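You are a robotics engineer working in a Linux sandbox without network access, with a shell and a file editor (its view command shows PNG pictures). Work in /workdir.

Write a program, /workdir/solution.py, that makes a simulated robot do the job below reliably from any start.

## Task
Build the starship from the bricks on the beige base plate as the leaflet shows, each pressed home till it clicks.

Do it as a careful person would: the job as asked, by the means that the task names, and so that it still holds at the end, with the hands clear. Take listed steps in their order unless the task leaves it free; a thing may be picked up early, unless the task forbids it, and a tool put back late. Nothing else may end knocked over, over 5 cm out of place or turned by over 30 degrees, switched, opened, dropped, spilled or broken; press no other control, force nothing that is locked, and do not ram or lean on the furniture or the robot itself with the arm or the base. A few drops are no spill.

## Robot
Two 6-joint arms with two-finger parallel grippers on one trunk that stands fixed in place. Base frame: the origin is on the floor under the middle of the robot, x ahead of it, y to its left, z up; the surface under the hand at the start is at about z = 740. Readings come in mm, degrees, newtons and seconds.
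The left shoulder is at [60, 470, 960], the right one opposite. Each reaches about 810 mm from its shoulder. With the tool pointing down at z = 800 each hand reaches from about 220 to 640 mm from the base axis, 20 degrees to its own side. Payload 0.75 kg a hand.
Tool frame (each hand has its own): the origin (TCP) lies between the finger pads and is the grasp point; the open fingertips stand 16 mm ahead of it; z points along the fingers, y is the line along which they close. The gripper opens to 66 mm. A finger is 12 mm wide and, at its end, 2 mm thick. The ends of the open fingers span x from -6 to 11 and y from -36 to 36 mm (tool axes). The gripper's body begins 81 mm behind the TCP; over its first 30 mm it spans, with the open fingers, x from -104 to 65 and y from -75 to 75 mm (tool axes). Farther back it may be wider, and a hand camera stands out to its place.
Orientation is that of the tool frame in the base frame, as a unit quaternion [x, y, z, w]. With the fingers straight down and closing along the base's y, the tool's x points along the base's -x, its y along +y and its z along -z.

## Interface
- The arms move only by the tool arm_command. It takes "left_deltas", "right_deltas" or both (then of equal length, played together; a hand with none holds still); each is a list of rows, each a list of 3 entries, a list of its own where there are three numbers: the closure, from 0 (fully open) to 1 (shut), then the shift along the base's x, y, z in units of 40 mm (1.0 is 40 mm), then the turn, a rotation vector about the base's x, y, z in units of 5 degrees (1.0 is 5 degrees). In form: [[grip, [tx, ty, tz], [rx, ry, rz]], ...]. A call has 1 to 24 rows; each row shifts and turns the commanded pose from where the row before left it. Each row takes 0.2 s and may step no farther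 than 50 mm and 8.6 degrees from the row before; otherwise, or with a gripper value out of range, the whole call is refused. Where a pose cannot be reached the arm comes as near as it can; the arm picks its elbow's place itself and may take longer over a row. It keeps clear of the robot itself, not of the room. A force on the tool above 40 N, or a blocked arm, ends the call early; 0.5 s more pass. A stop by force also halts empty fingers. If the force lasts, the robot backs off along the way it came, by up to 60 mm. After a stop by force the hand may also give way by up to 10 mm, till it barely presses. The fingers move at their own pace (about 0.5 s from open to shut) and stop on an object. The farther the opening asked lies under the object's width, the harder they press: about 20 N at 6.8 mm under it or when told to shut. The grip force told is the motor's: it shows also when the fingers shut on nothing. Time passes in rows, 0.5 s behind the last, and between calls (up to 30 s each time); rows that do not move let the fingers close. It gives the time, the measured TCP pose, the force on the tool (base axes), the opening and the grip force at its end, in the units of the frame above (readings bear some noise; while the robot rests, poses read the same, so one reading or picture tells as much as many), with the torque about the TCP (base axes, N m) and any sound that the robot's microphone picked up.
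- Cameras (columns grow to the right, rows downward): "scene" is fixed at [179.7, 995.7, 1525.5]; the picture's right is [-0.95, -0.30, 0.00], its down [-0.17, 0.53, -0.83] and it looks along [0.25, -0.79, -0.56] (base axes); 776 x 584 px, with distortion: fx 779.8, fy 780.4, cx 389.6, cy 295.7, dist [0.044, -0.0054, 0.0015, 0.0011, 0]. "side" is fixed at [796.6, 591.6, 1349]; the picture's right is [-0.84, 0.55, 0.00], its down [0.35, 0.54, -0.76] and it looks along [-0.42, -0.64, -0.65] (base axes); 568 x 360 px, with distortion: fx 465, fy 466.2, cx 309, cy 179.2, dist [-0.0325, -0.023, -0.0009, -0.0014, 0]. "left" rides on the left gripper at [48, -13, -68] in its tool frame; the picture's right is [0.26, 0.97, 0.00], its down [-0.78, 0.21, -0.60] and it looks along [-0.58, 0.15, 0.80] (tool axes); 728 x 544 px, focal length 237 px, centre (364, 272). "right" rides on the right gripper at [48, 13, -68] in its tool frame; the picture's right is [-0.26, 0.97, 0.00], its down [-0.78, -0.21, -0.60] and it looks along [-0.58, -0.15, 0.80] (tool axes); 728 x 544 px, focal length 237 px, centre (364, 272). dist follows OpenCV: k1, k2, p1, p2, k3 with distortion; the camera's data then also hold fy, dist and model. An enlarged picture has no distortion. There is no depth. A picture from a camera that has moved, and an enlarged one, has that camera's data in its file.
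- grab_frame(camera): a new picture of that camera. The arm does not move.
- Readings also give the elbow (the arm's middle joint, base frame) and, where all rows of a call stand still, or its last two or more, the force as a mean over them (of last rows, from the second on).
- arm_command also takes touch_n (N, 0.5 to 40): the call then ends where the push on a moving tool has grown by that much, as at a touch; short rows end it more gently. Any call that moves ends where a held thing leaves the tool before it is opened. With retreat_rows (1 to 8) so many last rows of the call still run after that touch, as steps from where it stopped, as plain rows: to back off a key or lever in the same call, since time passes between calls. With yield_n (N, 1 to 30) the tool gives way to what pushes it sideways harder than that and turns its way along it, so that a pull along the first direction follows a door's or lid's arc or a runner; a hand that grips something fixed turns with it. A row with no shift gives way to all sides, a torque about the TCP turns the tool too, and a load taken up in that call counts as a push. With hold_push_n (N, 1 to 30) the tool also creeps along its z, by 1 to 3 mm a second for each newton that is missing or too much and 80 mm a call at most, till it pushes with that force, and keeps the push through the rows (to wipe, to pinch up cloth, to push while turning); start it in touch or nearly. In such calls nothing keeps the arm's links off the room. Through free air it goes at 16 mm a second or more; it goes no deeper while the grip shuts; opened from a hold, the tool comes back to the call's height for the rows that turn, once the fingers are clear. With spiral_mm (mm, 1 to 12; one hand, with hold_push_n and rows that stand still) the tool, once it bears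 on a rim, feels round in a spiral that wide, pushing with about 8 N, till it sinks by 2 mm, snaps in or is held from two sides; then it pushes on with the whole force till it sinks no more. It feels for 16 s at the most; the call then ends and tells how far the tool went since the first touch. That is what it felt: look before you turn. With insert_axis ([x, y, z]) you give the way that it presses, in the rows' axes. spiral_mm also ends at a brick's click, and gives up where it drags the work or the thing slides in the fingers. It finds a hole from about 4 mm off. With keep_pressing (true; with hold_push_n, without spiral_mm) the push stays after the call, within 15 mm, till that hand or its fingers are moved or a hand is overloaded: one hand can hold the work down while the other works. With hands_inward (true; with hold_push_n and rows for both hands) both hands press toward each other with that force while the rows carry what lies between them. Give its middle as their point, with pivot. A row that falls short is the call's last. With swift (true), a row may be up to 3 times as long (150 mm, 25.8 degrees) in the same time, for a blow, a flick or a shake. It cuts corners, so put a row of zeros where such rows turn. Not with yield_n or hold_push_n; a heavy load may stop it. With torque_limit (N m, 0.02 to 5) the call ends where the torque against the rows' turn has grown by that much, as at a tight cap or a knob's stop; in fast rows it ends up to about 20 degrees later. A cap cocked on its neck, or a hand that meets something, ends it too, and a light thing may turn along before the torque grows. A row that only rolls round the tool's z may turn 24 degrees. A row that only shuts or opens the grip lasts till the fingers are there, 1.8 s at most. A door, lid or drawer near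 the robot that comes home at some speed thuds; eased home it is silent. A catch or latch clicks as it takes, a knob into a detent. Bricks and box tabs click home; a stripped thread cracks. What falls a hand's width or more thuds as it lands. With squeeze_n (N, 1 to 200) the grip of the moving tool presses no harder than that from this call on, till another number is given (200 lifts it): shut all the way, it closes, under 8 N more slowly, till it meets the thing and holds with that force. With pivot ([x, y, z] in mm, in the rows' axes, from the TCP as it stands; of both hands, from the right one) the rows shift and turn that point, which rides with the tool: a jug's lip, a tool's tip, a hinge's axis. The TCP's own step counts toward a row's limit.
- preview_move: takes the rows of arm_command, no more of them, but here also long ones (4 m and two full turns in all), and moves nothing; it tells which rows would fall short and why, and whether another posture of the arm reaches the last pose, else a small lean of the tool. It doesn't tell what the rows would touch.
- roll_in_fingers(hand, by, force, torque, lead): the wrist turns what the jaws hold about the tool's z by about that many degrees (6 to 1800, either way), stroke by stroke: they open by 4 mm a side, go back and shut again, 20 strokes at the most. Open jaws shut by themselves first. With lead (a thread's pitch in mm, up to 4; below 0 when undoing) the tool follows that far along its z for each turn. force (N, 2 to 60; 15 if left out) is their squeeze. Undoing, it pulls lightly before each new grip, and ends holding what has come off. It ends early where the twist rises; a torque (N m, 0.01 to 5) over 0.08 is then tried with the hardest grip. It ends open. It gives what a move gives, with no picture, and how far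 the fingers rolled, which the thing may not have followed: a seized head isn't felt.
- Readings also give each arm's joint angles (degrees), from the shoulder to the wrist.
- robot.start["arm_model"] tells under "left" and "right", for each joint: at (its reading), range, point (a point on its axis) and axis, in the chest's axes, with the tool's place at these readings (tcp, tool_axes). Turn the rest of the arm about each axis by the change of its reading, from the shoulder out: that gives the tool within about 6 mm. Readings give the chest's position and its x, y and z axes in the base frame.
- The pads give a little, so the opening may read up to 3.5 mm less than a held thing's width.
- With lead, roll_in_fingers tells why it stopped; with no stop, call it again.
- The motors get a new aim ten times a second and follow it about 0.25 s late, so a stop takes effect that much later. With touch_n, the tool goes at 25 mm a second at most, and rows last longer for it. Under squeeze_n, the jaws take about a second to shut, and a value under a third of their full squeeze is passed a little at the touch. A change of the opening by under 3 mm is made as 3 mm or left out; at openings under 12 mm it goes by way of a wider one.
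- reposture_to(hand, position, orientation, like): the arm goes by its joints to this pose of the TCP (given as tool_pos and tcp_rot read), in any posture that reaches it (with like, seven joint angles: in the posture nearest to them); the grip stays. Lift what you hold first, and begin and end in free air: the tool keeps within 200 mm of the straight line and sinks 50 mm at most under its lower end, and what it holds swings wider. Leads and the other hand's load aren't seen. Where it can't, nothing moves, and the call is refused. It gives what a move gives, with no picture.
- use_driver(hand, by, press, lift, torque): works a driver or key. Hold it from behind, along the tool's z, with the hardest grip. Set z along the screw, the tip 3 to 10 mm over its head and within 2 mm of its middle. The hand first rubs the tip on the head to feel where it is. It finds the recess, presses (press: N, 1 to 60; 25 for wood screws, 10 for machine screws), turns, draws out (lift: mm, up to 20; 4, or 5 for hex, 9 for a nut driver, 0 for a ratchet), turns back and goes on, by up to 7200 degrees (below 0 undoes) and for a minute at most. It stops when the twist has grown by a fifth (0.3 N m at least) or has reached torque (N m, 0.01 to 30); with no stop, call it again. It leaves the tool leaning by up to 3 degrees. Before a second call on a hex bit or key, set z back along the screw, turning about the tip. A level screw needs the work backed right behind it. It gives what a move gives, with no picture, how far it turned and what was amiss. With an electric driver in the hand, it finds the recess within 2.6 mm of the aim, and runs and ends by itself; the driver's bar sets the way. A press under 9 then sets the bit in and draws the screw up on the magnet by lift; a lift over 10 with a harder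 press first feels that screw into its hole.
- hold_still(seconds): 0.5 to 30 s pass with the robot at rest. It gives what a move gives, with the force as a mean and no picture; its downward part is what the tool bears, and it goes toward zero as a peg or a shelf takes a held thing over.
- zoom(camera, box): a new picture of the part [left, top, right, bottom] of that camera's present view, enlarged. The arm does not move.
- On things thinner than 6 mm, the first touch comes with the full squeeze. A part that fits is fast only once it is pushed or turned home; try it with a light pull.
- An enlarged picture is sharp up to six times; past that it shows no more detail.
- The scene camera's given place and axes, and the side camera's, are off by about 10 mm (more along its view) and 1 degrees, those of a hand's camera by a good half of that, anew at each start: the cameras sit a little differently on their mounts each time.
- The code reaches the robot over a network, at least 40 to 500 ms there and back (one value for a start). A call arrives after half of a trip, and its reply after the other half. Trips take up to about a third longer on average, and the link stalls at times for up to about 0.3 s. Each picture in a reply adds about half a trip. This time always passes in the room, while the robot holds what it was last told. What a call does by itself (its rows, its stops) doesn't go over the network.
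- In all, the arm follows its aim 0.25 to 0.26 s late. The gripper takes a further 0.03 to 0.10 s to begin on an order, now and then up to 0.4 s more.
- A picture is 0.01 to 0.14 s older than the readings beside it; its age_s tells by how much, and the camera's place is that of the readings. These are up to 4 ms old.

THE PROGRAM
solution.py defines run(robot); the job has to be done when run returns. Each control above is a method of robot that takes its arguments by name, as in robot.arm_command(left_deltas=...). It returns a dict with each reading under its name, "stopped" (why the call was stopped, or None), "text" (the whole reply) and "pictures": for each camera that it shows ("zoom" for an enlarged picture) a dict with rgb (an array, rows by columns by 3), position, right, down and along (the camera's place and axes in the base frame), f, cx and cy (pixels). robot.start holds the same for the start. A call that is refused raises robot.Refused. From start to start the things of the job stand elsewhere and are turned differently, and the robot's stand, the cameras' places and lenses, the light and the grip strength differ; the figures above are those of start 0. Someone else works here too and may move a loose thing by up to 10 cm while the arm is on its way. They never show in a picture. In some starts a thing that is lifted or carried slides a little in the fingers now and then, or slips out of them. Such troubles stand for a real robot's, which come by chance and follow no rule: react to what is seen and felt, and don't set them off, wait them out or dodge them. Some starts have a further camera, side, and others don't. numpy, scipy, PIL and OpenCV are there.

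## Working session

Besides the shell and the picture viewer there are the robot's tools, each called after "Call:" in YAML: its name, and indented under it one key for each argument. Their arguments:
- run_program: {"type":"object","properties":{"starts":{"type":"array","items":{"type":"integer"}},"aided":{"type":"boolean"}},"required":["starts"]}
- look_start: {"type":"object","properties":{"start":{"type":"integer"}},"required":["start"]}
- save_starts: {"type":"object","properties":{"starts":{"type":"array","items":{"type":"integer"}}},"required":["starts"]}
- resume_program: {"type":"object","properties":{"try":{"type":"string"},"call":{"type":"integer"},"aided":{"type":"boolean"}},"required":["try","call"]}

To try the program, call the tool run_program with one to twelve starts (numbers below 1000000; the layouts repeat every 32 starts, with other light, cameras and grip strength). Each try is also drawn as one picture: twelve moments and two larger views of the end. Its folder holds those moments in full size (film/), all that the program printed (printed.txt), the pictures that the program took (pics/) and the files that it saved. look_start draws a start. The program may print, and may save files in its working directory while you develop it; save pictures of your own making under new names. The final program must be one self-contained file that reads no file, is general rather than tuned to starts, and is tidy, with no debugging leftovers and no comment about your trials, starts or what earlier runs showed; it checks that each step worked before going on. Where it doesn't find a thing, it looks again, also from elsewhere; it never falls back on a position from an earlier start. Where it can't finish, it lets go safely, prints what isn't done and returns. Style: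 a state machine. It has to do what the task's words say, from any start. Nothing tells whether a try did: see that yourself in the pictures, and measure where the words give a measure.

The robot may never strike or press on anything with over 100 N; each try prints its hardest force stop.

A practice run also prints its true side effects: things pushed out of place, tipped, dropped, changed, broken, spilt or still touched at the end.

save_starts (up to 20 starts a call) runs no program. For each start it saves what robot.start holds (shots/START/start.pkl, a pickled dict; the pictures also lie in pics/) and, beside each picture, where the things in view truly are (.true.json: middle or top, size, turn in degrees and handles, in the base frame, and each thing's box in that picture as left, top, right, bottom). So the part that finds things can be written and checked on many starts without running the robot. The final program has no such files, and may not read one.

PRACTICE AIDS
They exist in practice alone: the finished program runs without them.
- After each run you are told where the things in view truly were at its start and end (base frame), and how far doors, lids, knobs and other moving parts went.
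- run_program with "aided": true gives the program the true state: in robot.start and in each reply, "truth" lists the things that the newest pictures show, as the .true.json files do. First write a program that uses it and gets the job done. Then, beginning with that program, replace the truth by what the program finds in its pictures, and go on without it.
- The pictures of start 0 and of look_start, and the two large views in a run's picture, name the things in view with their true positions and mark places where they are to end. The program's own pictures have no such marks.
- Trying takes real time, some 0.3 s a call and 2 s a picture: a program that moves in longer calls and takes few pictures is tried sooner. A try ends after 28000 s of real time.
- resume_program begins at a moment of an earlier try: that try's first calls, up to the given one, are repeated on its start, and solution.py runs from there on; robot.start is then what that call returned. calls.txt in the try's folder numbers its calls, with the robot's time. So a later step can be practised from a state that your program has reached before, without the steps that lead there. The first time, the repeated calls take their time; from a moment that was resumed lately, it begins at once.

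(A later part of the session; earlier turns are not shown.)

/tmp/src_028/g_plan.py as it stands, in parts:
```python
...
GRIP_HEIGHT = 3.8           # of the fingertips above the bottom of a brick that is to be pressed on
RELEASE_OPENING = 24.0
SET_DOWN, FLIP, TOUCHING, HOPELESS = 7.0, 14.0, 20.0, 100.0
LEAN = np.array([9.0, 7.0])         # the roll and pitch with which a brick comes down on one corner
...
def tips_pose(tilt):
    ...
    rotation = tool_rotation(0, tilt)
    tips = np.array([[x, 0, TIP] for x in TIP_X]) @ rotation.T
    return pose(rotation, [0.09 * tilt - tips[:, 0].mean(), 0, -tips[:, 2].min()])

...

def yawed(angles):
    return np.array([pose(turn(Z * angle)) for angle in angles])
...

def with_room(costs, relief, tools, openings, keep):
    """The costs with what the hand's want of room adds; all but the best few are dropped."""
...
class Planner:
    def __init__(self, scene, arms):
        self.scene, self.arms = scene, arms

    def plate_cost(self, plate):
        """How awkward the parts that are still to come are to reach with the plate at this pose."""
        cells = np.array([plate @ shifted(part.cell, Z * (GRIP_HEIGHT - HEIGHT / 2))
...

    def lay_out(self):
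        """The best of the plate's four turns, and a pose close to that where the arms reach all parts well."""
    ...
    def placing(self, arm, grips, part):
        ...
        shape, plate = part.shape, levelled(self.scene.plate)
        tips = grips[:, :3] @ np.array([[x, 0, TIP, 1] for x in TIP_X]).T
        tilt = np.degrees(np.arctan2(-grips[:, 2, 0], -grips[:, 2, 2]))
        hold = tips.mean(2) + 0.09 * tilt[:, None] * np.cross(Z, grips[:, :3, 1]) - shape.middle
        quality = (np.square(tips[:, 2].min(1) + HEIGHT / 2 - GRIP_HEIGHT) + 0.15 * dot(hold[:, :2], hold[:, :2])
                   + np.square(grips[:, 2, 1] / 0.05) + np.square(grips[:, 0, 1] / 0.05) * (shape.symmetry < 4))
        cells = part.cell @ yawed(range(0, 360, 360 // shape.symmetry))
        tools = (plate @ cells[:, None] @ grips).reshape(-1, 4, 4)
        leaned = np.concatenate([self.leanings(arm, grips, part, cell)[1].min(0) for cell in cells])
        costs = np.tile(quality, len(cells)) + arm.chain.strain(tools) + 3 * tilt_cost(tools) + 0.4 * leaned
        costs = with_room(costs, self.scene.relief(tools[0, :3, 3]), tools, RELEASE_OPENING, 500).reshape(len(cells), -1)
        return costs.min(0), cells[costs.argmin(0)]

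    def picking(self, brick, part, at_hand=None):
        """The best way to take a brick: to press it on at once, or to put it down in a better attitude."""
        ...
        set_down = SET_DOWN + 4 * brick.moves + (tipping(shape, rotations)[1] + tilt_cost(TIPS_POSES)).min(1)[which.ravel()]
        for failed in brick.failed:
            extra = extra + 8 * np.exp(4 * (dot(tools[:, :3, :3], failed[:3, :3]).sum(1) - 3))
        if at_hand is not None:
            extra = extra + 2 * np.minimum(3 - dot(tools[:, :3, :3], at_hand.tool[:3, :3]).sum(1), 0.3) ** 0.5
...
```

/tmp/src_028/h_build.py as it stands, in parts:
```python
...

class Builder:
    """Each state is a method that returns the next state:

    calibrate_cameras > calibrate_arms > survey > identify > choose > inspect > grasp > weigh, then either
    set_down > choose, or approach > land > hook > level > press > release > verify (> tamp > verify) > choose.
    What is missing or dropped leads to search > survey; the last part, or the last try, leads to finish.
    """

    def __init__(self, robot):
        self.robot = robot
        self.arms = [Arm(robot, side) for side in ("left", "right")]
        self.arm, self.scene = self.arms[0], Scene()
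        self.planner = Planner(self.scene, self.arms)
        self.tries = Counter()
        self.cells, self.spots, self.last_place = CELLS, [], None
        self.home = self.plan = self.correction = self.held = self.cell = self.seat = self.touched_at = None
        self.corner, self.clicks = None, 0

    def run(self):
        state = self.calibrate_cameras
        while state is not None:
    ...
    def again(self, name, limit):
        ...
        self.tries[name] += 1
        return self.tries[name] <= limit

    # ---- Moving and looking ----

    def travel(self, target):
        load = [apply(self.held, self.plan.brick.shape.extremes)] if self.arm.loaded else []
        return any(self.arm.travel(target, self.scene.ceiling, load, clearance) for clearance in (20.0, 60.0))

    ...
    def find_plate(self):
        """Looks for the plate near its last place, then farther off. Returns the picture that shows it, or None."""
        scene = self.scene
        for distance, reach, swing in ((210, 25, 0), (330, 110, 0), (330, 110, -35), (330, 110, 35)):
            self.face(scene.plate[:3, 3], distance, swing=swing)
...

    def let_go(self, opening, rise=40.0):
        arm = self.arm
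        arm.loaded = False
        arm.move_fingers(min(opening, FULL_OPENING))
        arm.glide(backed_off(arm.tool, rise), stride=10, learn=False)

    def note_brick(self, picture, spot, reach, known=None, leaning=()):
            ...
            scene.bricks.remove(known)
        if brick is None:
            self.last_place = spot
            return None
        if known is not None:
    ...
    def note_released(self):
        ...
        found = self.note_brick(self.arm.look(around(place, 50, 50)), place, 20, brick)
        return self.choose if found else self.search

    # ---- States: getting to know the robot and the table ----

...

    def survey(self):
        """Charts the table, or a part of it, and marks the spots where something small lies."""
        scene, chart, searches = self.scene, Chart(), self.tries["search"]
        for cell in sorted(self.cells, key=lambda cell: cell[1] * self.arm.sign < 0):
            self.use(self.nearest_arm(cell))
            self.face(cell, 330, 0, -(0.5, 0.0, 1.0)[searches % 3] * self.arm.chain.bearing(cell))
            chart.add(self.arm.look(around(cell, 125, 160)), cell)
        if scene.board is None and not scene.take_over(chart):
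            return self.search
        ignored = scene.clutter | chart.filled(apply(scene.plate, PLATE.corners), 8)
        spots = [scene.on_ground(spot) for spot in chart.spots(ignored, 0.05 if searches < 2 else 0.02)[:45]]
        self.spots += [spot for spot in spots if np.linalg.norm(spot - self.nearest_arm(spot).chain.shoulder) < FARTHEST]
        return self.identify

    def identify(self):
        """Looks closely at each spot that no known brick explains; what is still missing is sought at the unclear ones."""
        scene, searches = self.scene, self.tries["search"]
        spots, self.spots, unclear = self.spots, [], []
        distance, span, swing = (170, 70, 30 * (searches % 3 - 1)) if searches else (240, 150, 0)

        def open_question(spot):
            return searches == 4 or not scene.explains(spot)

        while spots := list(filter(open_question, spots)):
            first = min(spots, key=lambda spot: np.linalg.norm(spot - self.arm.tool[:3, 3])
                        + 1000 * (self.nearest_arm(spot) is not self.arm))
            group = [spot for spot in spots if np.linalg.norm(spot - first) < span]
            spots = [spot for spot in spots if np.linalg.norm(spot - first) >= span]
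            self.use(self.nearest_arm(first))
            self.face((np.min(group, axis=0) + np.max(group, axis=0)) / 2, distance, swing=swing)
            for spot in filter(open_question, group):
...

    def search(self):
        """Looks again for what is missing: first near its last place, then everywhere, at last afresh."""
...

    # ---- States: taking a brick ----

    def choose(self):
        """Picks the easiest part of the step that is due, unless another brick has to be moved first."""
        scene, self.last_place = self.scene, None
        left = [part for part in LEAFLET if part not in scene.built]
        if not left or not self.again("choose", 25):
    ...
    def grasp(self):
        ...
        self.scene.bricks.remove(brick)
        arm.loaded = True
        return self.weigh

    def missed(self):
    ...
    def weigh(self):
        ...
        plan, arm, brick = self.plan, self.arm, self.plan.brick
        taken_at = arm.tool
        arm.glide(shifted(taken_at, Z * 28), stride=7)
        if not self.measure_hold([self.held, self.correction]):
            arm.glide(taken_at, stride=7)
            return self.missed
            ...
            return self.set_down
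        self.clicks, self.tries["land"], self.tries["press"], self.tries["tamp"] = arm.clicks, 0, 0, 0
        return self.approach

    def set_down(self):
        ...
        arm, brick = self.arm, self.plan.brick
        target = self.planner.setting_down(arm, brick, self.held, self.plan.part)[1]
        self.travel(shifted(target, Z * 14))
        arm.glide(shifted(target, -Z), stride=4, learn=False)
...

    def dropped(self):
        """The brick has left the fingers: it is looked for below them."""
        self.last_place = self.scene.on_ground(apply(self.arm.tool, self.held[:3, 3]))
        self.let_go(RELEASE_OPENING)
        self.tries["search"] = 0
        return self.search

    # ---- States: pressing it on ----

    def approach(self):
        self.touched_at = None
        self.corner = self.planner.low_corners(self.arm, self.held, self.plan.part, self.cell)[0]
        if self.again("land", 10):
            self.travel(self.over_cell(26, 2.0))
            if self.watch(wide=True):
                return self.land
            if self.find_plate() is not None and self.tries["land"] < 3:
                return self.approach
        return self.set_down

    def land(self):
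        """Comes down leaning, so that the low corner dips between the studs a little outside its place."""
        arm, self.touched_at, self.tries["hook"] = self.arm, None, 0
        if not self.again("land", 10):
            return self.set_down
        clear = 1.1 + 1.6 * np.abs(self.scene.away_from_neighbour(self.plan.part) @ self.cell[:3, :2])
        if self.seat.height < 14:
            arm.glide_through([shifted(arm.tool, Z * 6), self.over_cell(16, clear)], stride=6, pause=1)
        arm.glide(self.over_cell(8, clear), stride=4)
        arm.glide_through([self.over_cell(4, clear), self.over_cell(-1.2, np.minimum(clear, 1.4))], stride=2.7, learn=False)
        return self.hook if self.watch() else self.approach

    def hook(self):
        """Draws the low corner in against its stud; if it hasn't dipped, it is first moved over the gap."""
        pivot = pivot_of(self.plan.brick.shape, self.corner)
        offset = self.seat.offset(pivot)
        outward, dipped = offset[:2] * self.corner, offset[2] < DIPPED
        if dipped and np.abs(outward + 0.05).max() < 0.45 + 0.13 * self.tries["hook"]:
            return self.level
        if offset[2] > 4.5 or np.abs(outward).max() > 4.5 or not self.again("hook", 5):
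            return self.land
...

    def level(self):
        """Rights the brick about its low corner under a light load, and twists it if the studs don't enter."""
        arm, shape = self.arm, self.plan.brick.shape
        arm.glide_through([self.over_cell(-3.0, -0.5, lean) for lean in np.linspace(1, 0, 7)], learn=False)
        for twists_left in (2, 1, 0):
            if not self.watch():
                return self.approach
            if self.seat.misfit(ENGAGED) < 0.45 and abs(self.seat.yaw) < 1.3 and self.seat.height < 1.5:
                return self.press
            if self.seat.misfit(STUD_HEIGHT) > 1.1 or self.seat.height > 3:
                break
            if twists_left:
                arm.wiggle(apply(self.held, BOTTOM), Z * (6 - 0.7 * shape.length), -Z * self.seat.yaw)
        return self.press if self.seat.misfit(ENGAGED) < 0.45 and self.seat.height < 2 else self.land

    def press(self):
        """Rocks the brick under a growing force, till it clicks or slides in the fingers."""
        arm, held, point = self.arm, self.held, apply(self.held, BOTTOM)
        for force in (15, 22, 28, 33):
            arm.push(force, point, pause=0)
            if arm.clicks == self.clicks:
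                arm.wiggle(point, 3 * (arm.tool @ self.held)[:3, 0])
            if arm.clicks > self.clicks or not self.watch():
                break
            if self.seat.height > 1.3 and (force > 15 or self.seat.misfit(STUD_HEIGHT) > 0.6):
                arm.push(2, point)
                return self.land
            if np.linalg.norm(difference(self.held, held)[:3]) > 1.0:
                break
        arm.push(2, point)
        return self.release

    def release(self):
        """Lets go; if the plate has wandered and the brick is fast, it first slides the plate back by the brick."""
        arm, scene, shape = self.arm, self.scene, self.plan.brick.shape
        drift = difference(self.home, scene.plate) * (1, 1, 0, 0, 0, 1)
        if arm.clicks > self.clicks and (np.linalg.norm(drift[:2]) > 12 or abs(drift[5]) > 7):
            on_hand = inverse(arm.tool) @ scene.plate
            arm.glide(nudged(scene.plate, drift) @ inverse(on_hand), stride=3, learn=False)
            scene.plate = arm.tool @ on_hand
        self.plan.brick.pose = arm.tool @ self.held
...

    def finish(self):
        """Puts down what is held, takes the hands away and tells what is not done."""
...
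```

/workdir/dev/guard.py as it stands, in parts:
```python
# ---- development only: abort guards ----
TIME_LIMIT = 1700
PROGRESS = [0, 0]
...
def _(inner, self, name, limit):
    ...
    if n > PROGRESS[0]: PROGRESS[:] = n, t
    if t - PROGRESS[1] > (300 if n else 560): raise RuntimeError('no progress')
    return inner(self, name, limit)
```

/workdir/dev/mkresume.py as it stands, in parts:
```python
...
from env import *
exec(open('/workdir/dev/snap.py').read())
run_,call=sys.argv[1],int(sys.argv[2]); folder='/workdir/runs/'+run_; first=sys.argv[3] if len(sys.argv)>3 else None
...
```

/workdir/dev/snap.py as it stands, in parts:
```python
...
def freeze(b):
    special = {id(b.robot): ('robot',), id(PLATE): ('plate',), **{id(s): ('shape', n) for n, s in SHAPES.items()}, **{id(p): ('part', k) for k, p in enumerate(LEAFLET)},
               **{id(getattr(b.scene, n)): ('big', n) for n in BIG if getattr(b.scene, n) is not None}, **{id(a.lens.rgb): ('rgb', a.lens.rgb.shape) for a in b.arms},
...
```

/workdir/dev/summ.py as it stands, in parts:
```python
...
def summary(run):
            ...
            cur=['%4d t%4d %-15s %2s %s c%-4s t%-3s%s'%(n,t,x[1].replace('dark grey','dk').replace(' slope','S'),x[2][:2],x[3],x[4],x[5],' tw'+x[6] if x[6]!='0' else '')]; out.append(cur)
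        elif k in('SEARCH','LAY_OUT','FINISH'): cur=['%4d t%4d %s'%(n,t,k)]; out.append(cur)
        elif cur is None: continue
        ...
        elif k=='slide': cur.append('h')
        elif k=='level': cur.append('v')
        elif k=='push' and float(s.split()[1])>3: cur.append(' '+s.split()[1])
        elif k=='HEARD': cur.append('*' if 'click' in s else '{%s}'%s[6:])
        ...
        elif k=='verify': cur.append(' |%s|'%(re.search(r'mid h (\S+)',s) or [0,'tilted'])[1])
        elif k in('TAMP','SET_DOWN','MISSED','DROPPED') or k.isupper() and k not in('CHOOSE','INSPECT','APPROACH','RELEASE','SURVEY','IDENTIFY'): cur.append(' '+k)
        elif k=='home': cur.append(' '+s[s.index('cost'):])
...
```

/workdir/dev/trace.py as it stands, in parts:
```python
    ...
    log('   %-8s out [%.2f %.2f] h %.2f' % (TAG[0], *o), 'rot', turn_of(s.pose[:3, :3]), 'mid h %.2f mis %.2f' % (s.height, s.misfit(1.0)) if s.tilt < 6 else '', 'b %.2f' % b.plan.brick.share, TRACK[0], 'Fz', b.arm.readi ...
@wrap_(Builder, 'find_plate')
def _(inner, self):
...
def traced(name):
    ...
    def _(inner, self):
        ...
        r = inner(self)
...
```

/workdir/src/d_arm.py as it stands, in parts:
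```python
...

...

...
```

View /tmp/v1.png

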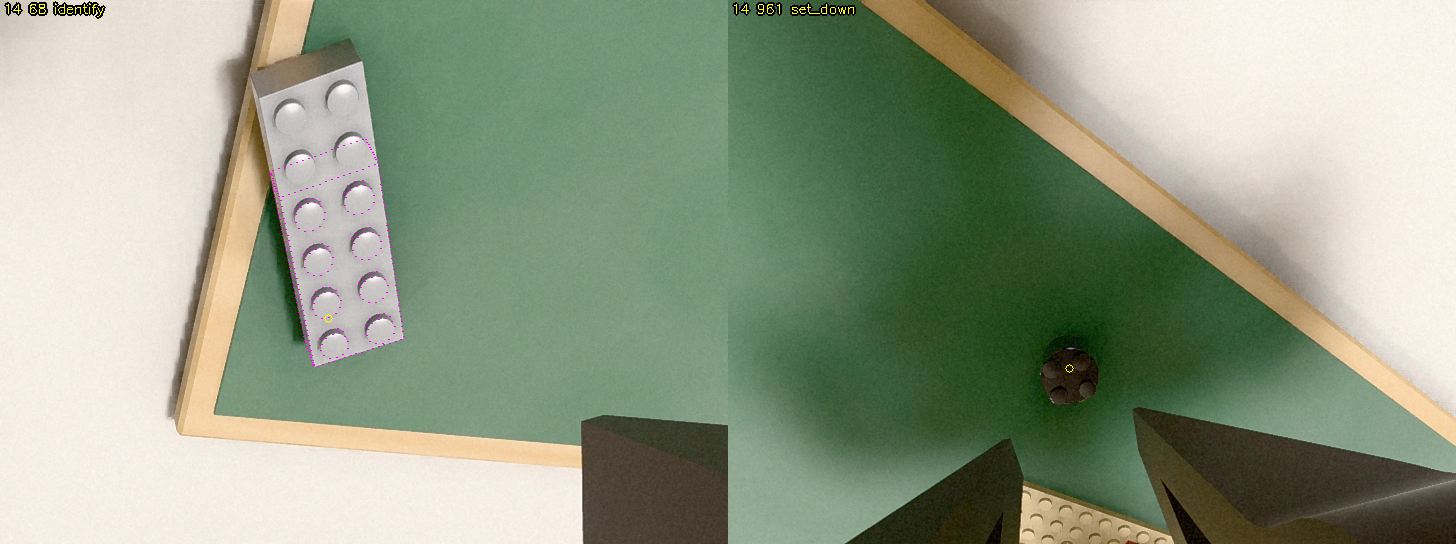

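View /tmp/v2.png

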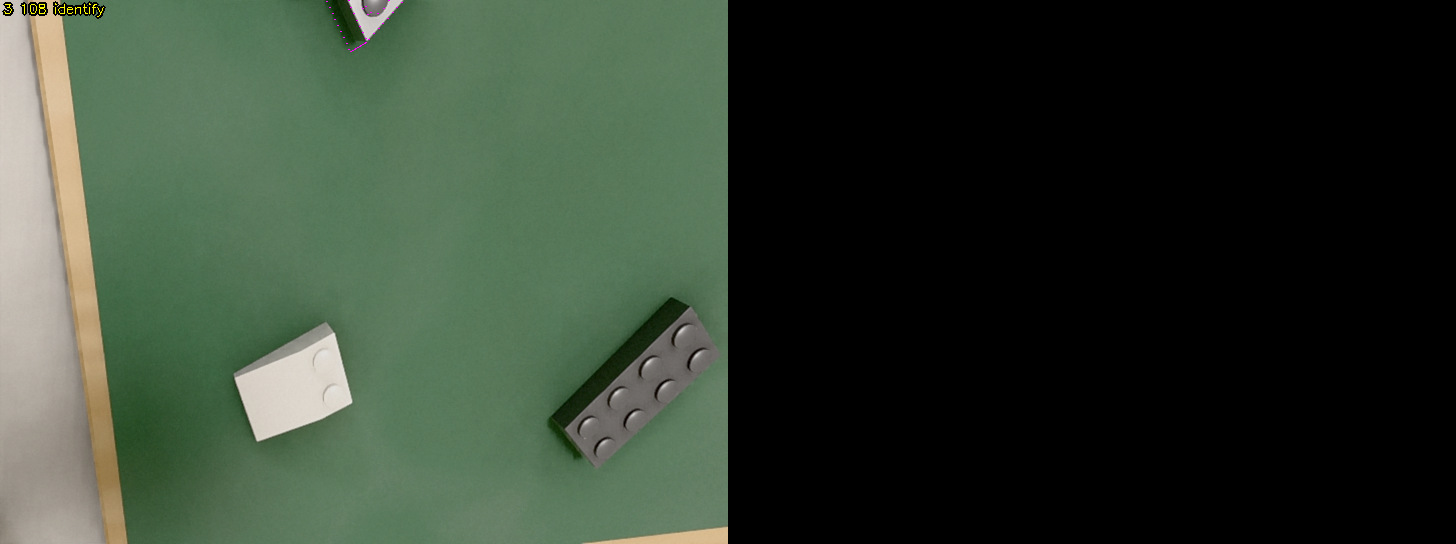

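```bash
cd /workdir; ./build.sh >/dev/null; cd dev; cat > ident4.py <<'E'
from ident3 import *
for run,ns in (('028_start14',(68,961)),):
    for m in sightings(run):
        if m['n'] in ns:
            p=picture_of(m); sc,known=scene_of(m)
            mt=Matcher(p,m['spot'],m['reach'],sc.solids(known)); sh,f=mt.search(())
            print(m['n'],m['true'] and m['true'][0], [(s.name,w[:3,3].round()) for s,w,_ in mt.others])
            for s,f in mt.fits.items(): print('  ',s.name,'%.2f %.2f %.0f'%(f.share,f.weakest,f.score),f.pose[:3,3].round(1),{k:round(float(v),1) for k,v in colour_misfits(mt.fine,s,f.pose).items()})
E
python3 ident4.py; cat lab.py | head -40
```

```text
68 ('grey', '2x6') [('2x2', array([ 546., -250.,  754.]))]
   2x2 0.76 0.50 43 [ 574.1 -236.2  753.2] {'red': 3.0, 'white': 0.6, 'grey': 0.0, 'dark grey': 0.0, 'black': 0.6, 'blue': 1.0}
   2x3 0.79 0.44 61 [ 570.6 -237.9  753.2] {'red': 3.0, 'white': 0.5, 'grey': 0.0, 'dark grey': 0.0, 'black': 0.7, 'blue': 1.0}
   2x4 0.90 0.94 92 [ 567.  -239.7  753.1] {'red': 3.0, 'white': 0.5, 'grey': 0.0, 'dark grey': 0.0, 'black': 0.7, 'blue': 1.0}
   2x6 0.60 0.14 32 [ 574.1 -236.2  753.2] {'red': 5.2, 'white': 3.0, 'grey': 2.2, 'dark grey': 2.2, 'black': 2.7, 'blue': 3.2}
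   2x2 slope 0.48 0.32 -2 [ 570.8 -241.   749.6] {'red': 3.0, 'white': 0.3, 'grey': 0.0, 'dark grey': 0.2, 'black': 0.9, 'blue': 1.0}
   2x3 slope 0.44 0.22 -12 [ 567.9 -243.5  745.8] {'red': 3.0, 'white': 1.4, 'grey': 0.0, 'dark grey': 0.0, 'black': 0.0, 'blue': 1.0}
   round 0.63 0.28 17 [ 573.6 -236.6  754.2] {'red': 3.0, 'white': 0.9, 'grey': 0.0, 'dark grey': 0.0, 'black': 0.3, 'blue': 1.0}
961 None []
   2x2 0.40 0.24 -14 [383.1 -18.9 752.3] {'red': 3.1, 'white': 1.6, 'grey': 0.3, 'dark grey': 0.1, 'black': 0.1, 'blue': 2.1}
   2x3 0.22 0.16 -27 [381.2 -22.5 751.5] {'red': 3.0, 'white': 1.5, 'grey': 0.2, 'dark grey': 0.0, 'black': 0.0, 'blue': 2.0}
   2x4 0.22 0.14 -28 [385.2 -18.1 754.9] {'red': 5.3, 'white': 3.8, 'grey': 2.3, 'dark grey': 2.3, 'black': 2.3, 'blue': 4.0}
   2x6 0.15 0.08 -37 [399.2 -23.4 760.2] {'red': 11.0, 'white': 8.7, 'grey': 8.0, 'dark grey': 8.0, 'black': 8.5, 'blue': 9.0}
   2x2 slope 0.28 0.25 -18 [383.4 -22.3 752.2] {'red': 3.0, 'white': 1.5, 'grey': 0.2, 'dark grey': 0.0, 'black': 0.0, 'blue': 2.0}
   2x3 slope 0.24 0.21 -26 [380.3 -24.8 752.3] {'red': 3.1, 'white': 1.6, 'grey': 0.3, 'dark grey': 0.1, 'black': 0.1, 'blue': 2.1}
   round 0.55 0.42 7 [383.1 -19.  752.3] {'red': 3.0, 'white': 1.5, 'grey': 0.3, 'dark grey': 0.0, 'black': 0.0, 'blue': 2.1}
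"""labelled identification pictures from runs"""
from env import *
def kind_of(n):
    if 'base' in n: return None
    colour = next((c for c in ('dark grey', 'grey', 'white', 'red', 'black', 'blue') if c in n),None)
    if colour is None: return None
    shape = 'round' if 'round' in n else next(s for s, w in (('2x2', 'by-two'), ('2x3', 'by-three'), ('2x4', 'by-four'), ('2x6', 'by-six')) if w in n) + ' slope' * ('slope' in n)
    return colour,shape
def bricks_of(s): return [(kind_of(t['name']),np.array(t['centre']),t) for t in truth(s%32) if kind_of(t['name'])]
def sightings(pattern):
    for folder in sorted(glob.glob('/workdir/runs/'+pattern)):
        if not os.path.exists(folder+'/pics.pkl'): continue
        s=int(folder.split('start')[1]); T=bricks_of(s)
        for m in run_pics(folder):
            if 'spot' in m and 'file' in m:
                m['run']=os.path.basename(folder); P=m['found'][2][:3,3] if m.get('found') else m['spot']
                k,c,t=min(T,key=lambda e:np.linalg.norm(e[1][:2]-P[:2])); d=np.linalg.norm(c[:2]-P[:2])
                m['true']=(k,c,t) if d<(13 if m.get('found') else 24) else None
                yield m
if __name__=='__main__':
    for pat in sys.argv[1:]:
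        C=Counter((m['tag'],bool(m.get('found')),bool(m['true'])) for m in sightings(pat)); print(pat,dict(C))
```

```bash
cd /workdir/dev; cat > /tmp/e1.py <<'E'
import sys; sys.path.insert(0,'/workdir/dev')
from ed import *
H='src/h_build.py'; G='src/g_plan.py'; F='src/f_chart.py'; D='src/d_arm.py'
between(D,'    def wiggle(','    def swing(','''    def turn_about(self, point, turns):
        """Turns about the point through these rotation vectors, bearing down as before."""
        start, aims = self.chain.tool(self.aim) @ pose(None, point), [self.aim]
        for vector in turns:
            aims.append(self.chain.solve(nudged(start, np.r_[0, 0, 0, vector]) @ pose(None, -point), aims[-1]))
        return self.play(np.array(aims[1:]))

    def wiggle(self, point, swing, rest=0):
        """Turns to and fro about the point by a rotation vector, and ends turned by another."""
        return self.turn_about(point, np.outer((0.6, 1, 0, -1, -0.6, 0.2, 0, 0), swing) + rest)

''')
sub(D,'''TIP_X = (-2.17, 7.82)       # and span this part of the tool's x
TIPS = np.array([sum(TIP_X) / 2, 0, TIP])
''','''TIP_X = (-2.17, 7.82)       # and span this part of the tool's x
TIP_CORNERS = np.array([[x, 0, TIP] for x in TIP_X])
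TIPS = TIP_CORNERS.mean(0)
''')
# ---- scene
sub(F,'''        if fit.share < 0.58 or fit.weakest < 0.35 or misfits[colour] > 2.5 or not (fit.sure or kind.shape in leaning):
            return None
        if part_in_view(picture, kind.shape, fit.pose, matcher.others) < 0.4:
            return None
        if known is not None and known.shape is kind.shape and colour == "white":
            colour = known.colour
        return Brick(colour, kind.shape, fit.pose, fit.share)
''','''        expected = known is not None and known.shape is kind.shape
        if not (fit.sure or kind.shape in leaning and fit.share > (0.5 if expected else 0.58) and fit.weakest > 0.35):
            return None
        if misfits[colour] > 2.5 or part_in_view(picture, kind.shape, fit.pose, matcher.others) < 0.4:
            return None
        return Brick(known.colour if expected and colour == "white" else colour, kind.shape, fit.pose, fit.share)
''')
sub(F,'''    def taken(self):
        """The mask of the chart that the plate and the bricks cover."""
        chart = Chart()
        return np.any([chart.filled(apply(where, shape.corners))
                       for shape, where in [(PLATE, self.plate)] + self.solids()], axis=0)
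''','''    def on_top(self, place):
        """The same for a brick that lies on whatever else is there."""
        relief = self.relief(place)
        return np.r_[place[:2], place[2] - relief.gaps(place, relief.heights) + 5.5]

    def taken(self, margin=0.0):
        """The mask of the chart that the plate and the bricks cover."""
        chart = Chart()
        return np.any([chart.filled(apply(where, shape.corners), margin)
                       for shape, where in [(PLATE, self.plate)] + self.solids()], axis=0)
''')
# ---- planner
sub(G,'''    tips = np.array([[x, 0, TIP] for x in TIP_X]) @ rotation.T
''','''    tips = TIP_CORNERS @ rotation.T
''')
sub(G,'''def yawed(angles):''','''def likeness(tools, tool):
    """From 1 for poses that are turned like the tool to 0 for quite different ones."""
    return np.exp(4 * (dot(tools[:, :3, :3], tool[:3, :3]).sum(1) - 3))


def yawed(angles):''')
sub(G,'''def with_room(''','''def bearing_points(shape):
    """Where the fingertips can press on a brick's top, the middle first, and the normal of the surface there."""
    middle, reach = -2.7 * (shape.name == "2x2 slope"), 4.7 * (shape.length - 2)
    planes = shape.outer[shape.outer[:, 2] > 0.05]
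    for x in dict.fromkeys((middle, middle - reach, middle + reach)):
        heights = -(planes[:, 3] + planes[:, 0] * x) / planes[:, 2]
        yield np.r_[x, 0, heights.min()], planes[heights.argmin(), :3]


def with_room(''')
sub(G,'''RELEASE_OPENING = 24.0
''','''RELEASE_OPENING, TAMP_OPENING = 24.0, 6.4
''')
sub(G,'''        self.scene, self.arms = scene, arms

''','''        self.scene, self.arms = scene, arms
        self.failed = []        # tool poses at which the part that is due hasn't gone on

''')
sub(G,'''        tips = grips[:, :3] @ np.array([[x, 0, TIP, 1] for x in TIP_X]).T
''','''        tips = grips[:, :3] @ np.c_[TIP_CORNERS, np.ones(2)].T
''')
sub(G,'''                   + np.square(grips[:, 2, 1] / 0.05) + np.square(grips[:, 0, 1] / 0.05) * (shape.symmetry < 4))
''','''                   + np.square(grips[:, 2, 1] / 0.05) + np.square(grips[:, 0, 1] / 0.05) * (shape.symmetry < 4)
                   + 0.5 * np.maximum(-8 - tilt, 0))
''')
sub(G,'''        costs = np.tile(quality, len(cells)) + arm.chain.strain(tools) + 3 * tilt_cost(tools) + 0.4 * leaned
''','''        costs = (np.tile(quality, len(cells)) + arm.chain.strain(tools) + 3 * tilt_cost(tools) + 0.4 * leaned
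                 + sum(4 * likeness(tools, failed) for failed in self.failed))
''')
sub(G,'''        for failed in brick.failed:
            extra = extra + 8 * np.exp(4 * (dot(tools[:, :3, :3], failed[:3, :3]).sum(1) - 3))
''','''        extra = extra + sum(8 * likeness(tools, failed) for failed in brick.failed)
''')
sub(G,'''    def picking(self, brick''','''    def tampings(self, arm, part, cell, others):
        """Ways to press with the fingertips on a part, and then on those of the others that lie bare: the tool's
        pose on the plate, the point of the tool that bears, and the forces."""
        plate, own, rest = levelled(self.scene.plate), [], []
        relief = Relief(self.scene.ground, plate[:3, 3], [(part.shape, plate @ cell), *self.scene.solids()])
        others = sorted(others, key=lambda other: np.linalg.norm(other.cell[:3, 3] - cell[:3, 3]))
        for shape, where in [(part.shape, cell)] + [(other.shape, other.cell) for other in others]:
            yaws = yawed(range(0, 360, 90 if shape.symmetry == 4 else 180))
            turns = (yaws[:, None] @ TIPS_POSES[np.abs(TILTS) >= 10]).reshape(-1, 4, 4)
            for place, normal in bearing_points(shape):
                points = TIP_CORNERS[(normal @ turns[:, :3, :3] @ TIP_CORNERS.T).argmin(1)]
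                turns[:, :3, 3] = place - np.einsum("nij,nj->ni", turns[:, :3, :3], points)
                tools = shifted(plate, Z * 2) @ where @ turns
                costs = (arm.chain.strain(tools) + tilt_cost(tools) + relief.costs(tools, TAMP_OPENING)
                         - 3 * likeness(tools, arm.tool))
                k = costs.argmin()
                if where is cell or costs[k] < TOUCHING:
                    (own if where is cell else rest).append((where @ turns[k], points[k]))
        return ([(*own[0], (24, 33))] + [(*way, (33, 46)) for way in own[1:] + own[:1]]
                + [(*way, (24,)) for way in rest[:6]])

    def picking(self, brick''')
# ---- builder
between(H,'class Builder:','    def run(self):','''class Builder:
    """Each state is a method that returns the next state:

    calibrate_cameras > calibrate_arms > survey > identify > lay_out > choose > inspect > grasp > weigh, then either
    set_down > choose, or approach > land > hook > level > press > release > verify (> tamp > verify) > accept > choose.
    A brick that isn't where it should be leads to lost, or search, > survey; the last part or try leads to finish.
    """

    def __init__(self, robot):
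        self.sounds, self.tries = Counter(), Counter()      # both since the last part was done
        self.arms = [Arm(robot, side, self.sounds) for side in ("left", "right")]
        self.arm, self.scene = self.arms[0], Scene()
        self.planner = Planner(self.scene, self.arms)
        self.cells, self.suspects, self.spots = CELLS, [], []       # where to look: roughly, at any rate, if need be
        self.home = self.last_place = self.plan = self.correction = None
        self.held = self.cell = self.corner = self.seat = self.touched_at = None
        self.on_studs = False       # the held brick may have taken hold of studs
        self.unsure = False         # a brick has popped loose, and a later click may be its own

''')
sub(H,'''        return self.tries[name] <= limit

''','''        return self.tries[name] <= limit

    @property
    def clicked(self):
        return self.sounds["click"] > self.sounds["pop"]

''')
sub(H,'''    def let_go(self, opening, rise=40.0):
        arm = self.arm
        arm.loaded = False
        arm.move_fingers(min(opening, FULL_OPENING))
        arm.glide(backed_off(arm.tool, rise), stride=10, learn=False)
''','''    def pry(self):
        """Rolls the held brick off the studs, toward the plate's middle; bearing down keeps the plate flat."""
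        arm, brick = self.arm, self.arm.tool @ self.held
        if self.on_studs:
            self.on_studs = False
            side = np.copysign(1, (self.scene.plate[:3, 3] - brick[:3, 3]) @ brick[:3, 1])
            edge = apply(self.held, BOTTOM + Y * side * self.plan.brick.shape.high[1])
            arm.push(8, edge, pause=0)
            arm.turn_about(edge, np.outer((4, 8, 13, 18, 18, 18), -side * brick[:3, 0]))
            arm.push(0, edge)

    def plate_rose(self, height):
        """Whether the plate has come along with a brick that was lifted so high."""
        scene = self.scene
        picture = self.look(apply(scene.plate, PLATE_CORNERS))
        stayed, rose = (track_plate(picture, scene.parts(), shifted(scene.plate, Z * lift)) for lift in (0, height))
        return rose.share > max(stayed.share, 0.42)

    def seen_in_place(self, picture):
        scene, brick = self.scene, self.plan.brick
        brick.pose = scene.plate @ self.cell
        fit = fit_brick(picture, brick, brick.pose, scene.blockers())
        self.seat = Seat(brick.pose, fit.pose, picture.eye)
        return fit.share > 0.4 and self.seat.misfit(0.5) < 1.5 and abs(self.seat.yaw) < 6 and self.seat.tilt < 8

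    def let_go(self, opening):
        arm = self.arm
        arm.loaded = self.on_studs = False
        arm.move_fingers(min(opening, FULL_OPENING), squeeze_n=200)
        arm.glide(backed_off(arm.tool, 40), stride=10, learn=False)
''')
sub(H,'''        return self.choose if found else self.search

''','''        return self.choose if found else self.lost

    def glance(self, spots):
        """Notes the bricks that are in plain view at these spots, looking at several from one place."""
        scene = self.scene
        while spots := [spot for spot in spots if not scene.explains(spot)]:
            first = min(spots, key=lambda spot: np.linalg.norm(spot - self.arm.tool[:3, 3])
                        + 1000 * (self.nearest_arm(spot) is not self.arm))
            group = [spot for spot in spots if np.linalg.norm(spot - first) < 150]
            spots = [spot for spot in spots if np.linalg.norm(spot - first) >= 150]
            self.use(self.nearest_arm(first))
            self.face((np.min(group, axis=0) + np.max(group, axis=0)) / 2, 240)
            for spot in itertools.filterfalse(scene.explains, group):
                picture = self.arm.look(around(spot, 50, 50))
                brick = self.note_brick(picture, spot, 20)
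                if brick and not picture.shows(apply(brick.pose, brick.shape.outline + 7 * unit(brick.shape.outline))).all():
                    scene.bricks.remove(brick)

    def strays(self):
        """The spots where something loose lies on the plate."""
        self.use(self.nearest_arm(self.scene.plate[:3, 3]))
        picture = self.find_plate()
        return [] if picture is None else self.scene.strays(picture)

''')
between(H,'    def survey(self):','    def lay_out(self):','''    def survey(self):
        """Charts the table, or a part of it, and marks the spots where something small lies."""
        scene, chart, searches = self.scene, Chart(), self.tries["search"]
        for cell in sorted(self.cells, key=lambda cell: cell[1] * self.arm.sign < 0):
            self.use(self.nearest_arm(cell))
            self.face(cell, 330, 0, -(0.5, 0.0, 1.0)[searches % 3] * self.arm.chain.bearing(cell))
            chart.add(self.arm.look(around(cell, 125, 160)), cell)
        if scene.board is None and not scene.take_over(chart):
            return self.search
        ignored = scene.clutter | scene.taken(4) | chart.filled(apply(scene.plate, PLATE.corners), 8)
        spots = [scene.on_ground(spot) for spot in chart.spots(ignored, 0.05 if searches < 2 else 0.02)[:45]]
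        self.spots = [spot for spot in spots if np.linalg.norm(spot - self.nearest_arm(spot).chain.shoulder) < FARTHEST]
        return self.identify

    def identify(self):
        """Finds out what lies at the spots. Those that stay unclear get a close look while a brick is missing."""
        scene, searches = self.scene, self.tries["search"]
        if self.home is None and not searches:
            self.glance(self.spots)
        on_ship = [scene.on_top(apply(scene.plate, part.cell[:3, 3])) for part in scene.built[::-1] if searches]
        for index, spot in enumerate(self.suspects + self.spots + on_ship):
            if (index < len(self.suspects) or scene.missing()) and not scene.explains(spot):
                self.use(self.nearest_arm(spot))
                self.face(spot, 170, swing=(0, -30, 30)[searches % 3])
                self.note_brick(self.arm.look(around(spot, 50, 50)), spot, 20, leaning=scene.missing())
        if self.home is not None:
            return self.choose
        return self.search if not searches and any(map(scene.surplus, LEAFLET)) else self.lay_out

''')
between(H,'    def search(self):','    # ---- States: taking a brick','''    def lost(self):
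        """Looks for a brick around the place where it was last."""
        scene, place = self.scene, self.last_place
        if not self.again("lost", 8):
            return self.search
        self.cells, self.suspects = [np.r_[place[:2], BOARD_Z]], []
        if np.linalg.norm((place - scene.plate[:3, 3])[:2]) < 150:
            self.suspects = self.strays()
        self.suspects.append(scene.on_top(place))
        return self.survey

    def search(self):
        """Looks everywhere for what is missing; what is doubtful, and every other time all, is identified afresh."""
        if not self.again("search", 5):
            return self.finish
        scene = self.scene
        doubtful = [brick for brick in scene.bricks if self.tries["search"] % 2 == 0 or scene.surplus(brick) > 0]
        scene.bricks = [brick for brick in scene.bricks if brick not in doubtful]
        self.cells = CELLS
        self.suspects = self.strays() + sorted((brick.pose[:3, 3] for brick in doubtful), key=lambda place: place[1])
        return self.survey

''')
sub(H,'''        scene, self.last_place = self.scene, None
''','''        scene = self.scene
''')
sub(H,'''        if brick is None:
            return self.search
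        if not same_kind''','''        if brick is None:
            return self.lost
        if not same_kind''')
sub(H,'''        arm.loaded = True
        return self.weigh
''','''        arm.loaded, self.on_studs = True, self.scene.on_plate(brick) and brick.pose[2, 2] > 0.99
        return self.weigh
''')
sub(H,'''        taken_at = arm.tool
        arm.glide(shifted(taken_at, Z * 28), stride=7)
        if not self.measure_hold([self.held, self.correction]):
''','''        taken_at, from_studs = arm.tool, self.on_studs
        self.pry()
        arm.glide_through([shifted(arm.tool, Z * 6), shifted(taken_at, Z * 28)], stride=7)
        if from_studs and self.plate_rose(28) or not self.measure_hold([self.held, self.correction]):
''')
sub(H,'''        self.clicks, self.tries["land"], self.tries["press"], self.tries["tamp"] = arm.clicks, 0, 0, 0
''','''        self.tries["approach"] = self.tries["land"] = self.tries["tamp"] = 0
''')
sub(H,'''        target = self.planner.setting_down(arm, brick, self.held, self.plan.part)[1]
''','''        self.pry()
        target = self.planner.setting_down(arm, brick, self.held, self.plan.part)[1]
''')
between(H,'    def dropped(self):','    def hook(self):','''    def dropped(self):
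        """The brick has left the fingers: it is looked for below them."""
        self.last_place = apply(self.arm.tool, self.held[:3, 3])
        self.let_go(RELEASE_OPENING)
        return self.lost

    # ---- States: pressing it on ----

    def approach(self):
        """Brings the brick over its place and finds the plate beneath it."""
        self.pry()
        self.touched_at = None
        self.corner = self.planner.low_corners(self.arm, self.held, self.plan.part, self.cell)[0]
        if self.again("approach", 4):
            self.travel(self.over_cell(26, 2.0))
            if self.watch(wide=True):
                return self.land
            if self.find_plate() is not None:
                return self.approach
        return self.regrip

    def regrip(self):
        """The brick doesn't go on with this grip, so another will be preferred."""
        self.planner.failed.append(self.scene.plate @ self.cell @ inverse(self.held))
        return self.set_down

    def land(self):
        """Comes down leaning, so that the low corner dips between the studs a little outside its place."""
        arm, self.touched_at, self.tries["hook"] = self.arm, None, 0
        if not self.again("land", 5):
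            return self.regrip
        self.pry()
        corners = self.planner.low_corners(arm, self.held, self.plan.part, self.cell)
        self.corner = corners[(self.tries["land"] - 1) // 2 % len(corners)]
        clear = 1.1 + 1.6 * np.abs(self.scene.away_from_neighbour(self.plan.part) @ self.cell[:3, :2])
        if self.tries["land"] > 1:
            arm.glide_through([shifted(arm.tool, Z * 6), self.over_cell(20, clear)], stride=6)
            if not self.watch():
                return self.approach
        arm.glide(self.over_cell(8, clear), stride=4)
        arm.glide_through([self.over_cell(4, clear), self.over_cell(-1.2, np.minimum(clear, 1.4))], stride=2.7, learn=False)
        return self.hook if self.watch() else self.approach

''')
between(H,'    def level(self):','    def finish(self):','''    def level(self):
        """Rights the brick about its low corner under a light load, and twists it if the studs don't enter."""
        arm, shape, self.on_studs = self.arm, self.plan.brick.shape, True
        arm.glide_through([self.over_cell(-3.0, -0.5, lean) for lean in np.linspace(1, 0, 7)], learn=False)
        for twists_left in (2, 1, 0):
            if not self.watch():
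                return self.approach
            if self.seat.misfit(ENGAGED) < 0.45 and abs(self.seat.yaw) < 1.3 and self.seat.height < 1.5:
                return self.press
            if self.clicked and self.seat.misfit(0.5) < 1.5:
                return self.release
            if self.seat.misfit(STUD_HEIGHT) > 1.1 or self.seat.height > 3:
                break
            if twists_left:
                arm.wiggle(apply(self.held, BOTTOM), Z * (6 - 0.7 * shape.length), -Z * self.seat.yaw)
        return self.press if self.seat.misfit(ENGAGED) < 0.45 and self.seat.height < 2 else self.land

    def press(self):
        """Bears down on the brick till it clicks, is well on its studs, or slides in the fingers."""
        arm, held, point = self.arm, self.held, apply(self.held, BOTTOM)
        for force in (15, 21):
            if self.clicked or not arm.push(force, point) or self.clicked or not self.watch():
                break
            if self.seat.height > 1.3 and (force > 15 or self.seat.misfit(STUD_HEIGHT) > 0.6):
                arm.push(2, point)
                return self.land
            if np.linalg.norm(difference(self.held, held)[:3]) > 1.0 or self.seat.height < 0.8 < self.plan.brick.shape.length - 2:
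                break
        arm.push(2, point)
        return self.release

    def release(self):
        """Lets go; if the plate has wandered, it is first slid back by the brick, in a grip too light to pry."""
        arm, scene, brick = self.arm, self.scene, self.plan.brick
        drift = difference(self.home, scene.plate) * (1, 1, 0, 0, 0, 1)
        if max(np.linalg.norm(drift[:2]) / 12, abs(drift[5]) / 7) > (1 if self.cell[2, 3] < HEIGHT else 2):
            on_hand = inverse(arm.tool) @ scene.plate
            arm.move_fingers(0.0, squeeze_n=6)
            arm.glide(nudged(scene.plate, drift + (0, 0, 1.5, 0, 0, 0)) @ inverse(on_hand), stride=3, learn=False)
            scene.plate = arm.tool @ on_hand
        brick.pose = arm.tool @ self.held
        self.let_go(RELEASE_OPENING + 2 * (brick.shape.form == "round"))
        return self.verify

    def verify(self):
        """A part is done when it has clicked and is seen in its place."""
        scene, brick = self.scene, self.plan.brick
        picture = self.arm.look(apply(scene.plate, PLATE_CORNERS))
        if not (self.track(picture.without([apply(brick.pose, brick.shape.extremes)], 1.0), scene.plate)
                and self.seen_in_place(picture)):
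            picture = self.find_plate()
            if picture is None:
                return self.finish
            if not self.seen_in_place(picture):
                return self.note_released()
        return self.accept if self.clicked and (self.tries["tamp"] or not self.unsure) else self.tamp

    def tamp(self):
        """Presses on the brick with the fingertips, rocking them; after a pop, also on the parts around it."""
        arm, scene = self.arm, self.scene
        ways = self.planner.tampings(arm, self.plan.part, self.cell, scene.built if self.sounds["pop"] else [])
        if not self.again("tamp", len(ways)):
            return self.accept if self.sounds["click"] else self.note_released()
        tool, point, forces = ways[self.tries["tamp"] - 1]
        viewpoint, step = backed_off(scene.plate @ self.cell @ inverse(self.held), 40), arm.miss(scene.plate @ tool, point)
        if np.linalg.norm(step[:3]) > 60 or np.linalg.norm(step[3:]) > 25:
            self.travel(shifted(scene.plate @ tool, Z * 34))
            self.track(arm.look(apply(scene.plate, PLATE_CORNERS)), scene.plate)
        target, clicks = scene.plate @ tool, self.sounds["click"]
        arm.move_fingers(TAMP_OPENING)
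        arm.glide_through([shifted(target, Z * 20), shifted(target, Z * 7)], stride=8)
        arm.settle(shifted(target, Z * 5), point, np.array([1.2, 1.2, 2.5, 3, 3, 5]), rounds=4)
        arm.glide(shifted(target, -Z * 2.5), stride=3, learn=False)
        for force in forces:
            if not arm.push(force, point) or self.sounds["click"] > clicks:
                break
            if not arm.wiggle(point, 5 * np.cross(target[:3, 1], Z)) or self.sounds["click"] > clicks:
                break
        arm.push(0, point, pause=0)
        arm.glide_through([shifted(target, Z * 24), viewpoint], stride=12, learn=False)
        arm.move_fingers(44.0)
        return self.verify

    def accept(self):
        self.scene.built.append(self.plan.part)
        self.unsure |= not self.clicked
        for record in (self.sounds, self.tries, self.planner.failed):
            record.clear()
        return self.choose

''')
T='dev/trace.py'
sub(T,"lay_out search choose inspect grasp missed weigh set_down dropped approach land hook level press release verify tamp finish","lay_out lost search choose inspect grasp missed weigh set_down dropped approach regrip land hook level press release verify tamp accept finish")
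sub(T,"'grasp missed set_down dropped search land","'grasp missed set_down dropped lost search regrip land")
sub(T,"if name not in ('hook', 'level', 'press', 'verify', 'weigh')","if name == 'accept': info = str(dict(self.sounds))\n        if name not in ('hook', 'level', 'press', 'verify', 'weigh')")
sub(T,"@wrap_(Builder, 'find_plate')","""@wrap_(Builder, 'pry')
def _(inner, self):
    if self.on_studs: log('   PRY'); inner(self); log('   pried F', self.arm.reading('force'), 'w', self.arm.opening)
@wrap_(Builder, 'plate_rose')
def _(inner, self, h):
    r = inner(self, h); log('   plate_rose', r); return r
@wrap_(Arm, 'wiggle')
def _(inner, self, *a):
    r = inner(self, *a); log('   wiggle F', self.reading('force')); return r
@wrap_(Arm, 'move_fingers')
def _(inner, self, opening, **k):
    r = inner(self, opening, **k)
    if k.get('squeeze_n', 200) < 200: log('   DRAG', self.opening, self.reading('grip_force'), difference(B[0].home, B[0].scene.plate))
    return r
@wrap_(Planner, 'tampings')
def _(inner, self, arm, part, cell, others):
    r = inner(self, arm, part, cell, others); k = B[0].tries['tamp']
    if k < len(r): log('   tamping %d/%d' % (k + 1, len(r)), 'at', apply(inverse(cell) @ r[k][0], r[k][1]), 'tilt %d' % tilt_of(r[k][0]), 'turn', arm.miss(self.scene.plate @ r[k][0], r[k][1])[3:])
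    return r
@wrap_(Builder, 'find_plate')""")
sub('dev/snap.py',"id(b.robot)","id(b.arm.robot)")
sub('dev/guard.py',"TIME_LIMIT = 1700","TIME_LIMIT = 2600")
sub('dev/guard.py',"(300 if n else 560)","(380 if n else 700)")
sub('dev/summ.py',"elif k=='level': cur.append('v')","elif k=='level': cur.append('v')\n        elif k=='wiggle': cur.append('~')")
sub('dev/summ.py',"'SURVEY','IDENTIFY')","'SURVEY','IDENTIFY','ACCEPT')")
sub('dev/summ.py',"('SEARCH','LAY_OUT','FINISH')","('SEARCH','LOST','LAY_OUT','FINISH')")
E
python3 /tmp/e1.py; cd ..; ./build.sh dev/snap.py dev/trace.py dev/guard.py dev/timing.py; python3 dev/smoke.py; grep -n "self.robot\|clicks" src/h_build.py
```

```text
2577 solution.py
False False False
choose search
 206.87 rot [ 0.8  0.5 -0.2] mid h 206.91 mis 55.78 b 1.00 pl 0.07 0.06 [0. 0. 0. 0.] LOST Fz 1.1
[5]    hold False 1.00 [0. 0. 0. 0. 0. 0.] y 0.00 w 66.1 0.1
[5] IDENTIFY t=0 
[6]      travel miss [  71.6   99.4 -126.9   -5.   -11.7  -38.1] joints [52. 19. 80. -0. 82. 52.]
[7]    id 7 [400. 200. 752.] none 8.6s
[8]      travel miss [ 119.2  149.6 -126.9   -4.   -12.   -29.2] joints [52. 19. 80. -0. 82. 52.]
[9]    id 9 [450. 250. 752.] none 0.6s
[9] CHOOSE t=0 built 1, loose 0 drift [0. 0. 0.]

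521:        """Bears down on the brick till it clicks, is well on its studs, or slides in the fingers."""
571:        target, clicks = scene.plate @ tool, self.sounds["click"]
577:            if not arm.push(force, point) or self.sounds["click"] > clicks:
579:            if not arm.wiggle(point, 5 * np.cross(target[:3, 1], Z)) or self.sounds["click"] > clicks:
```

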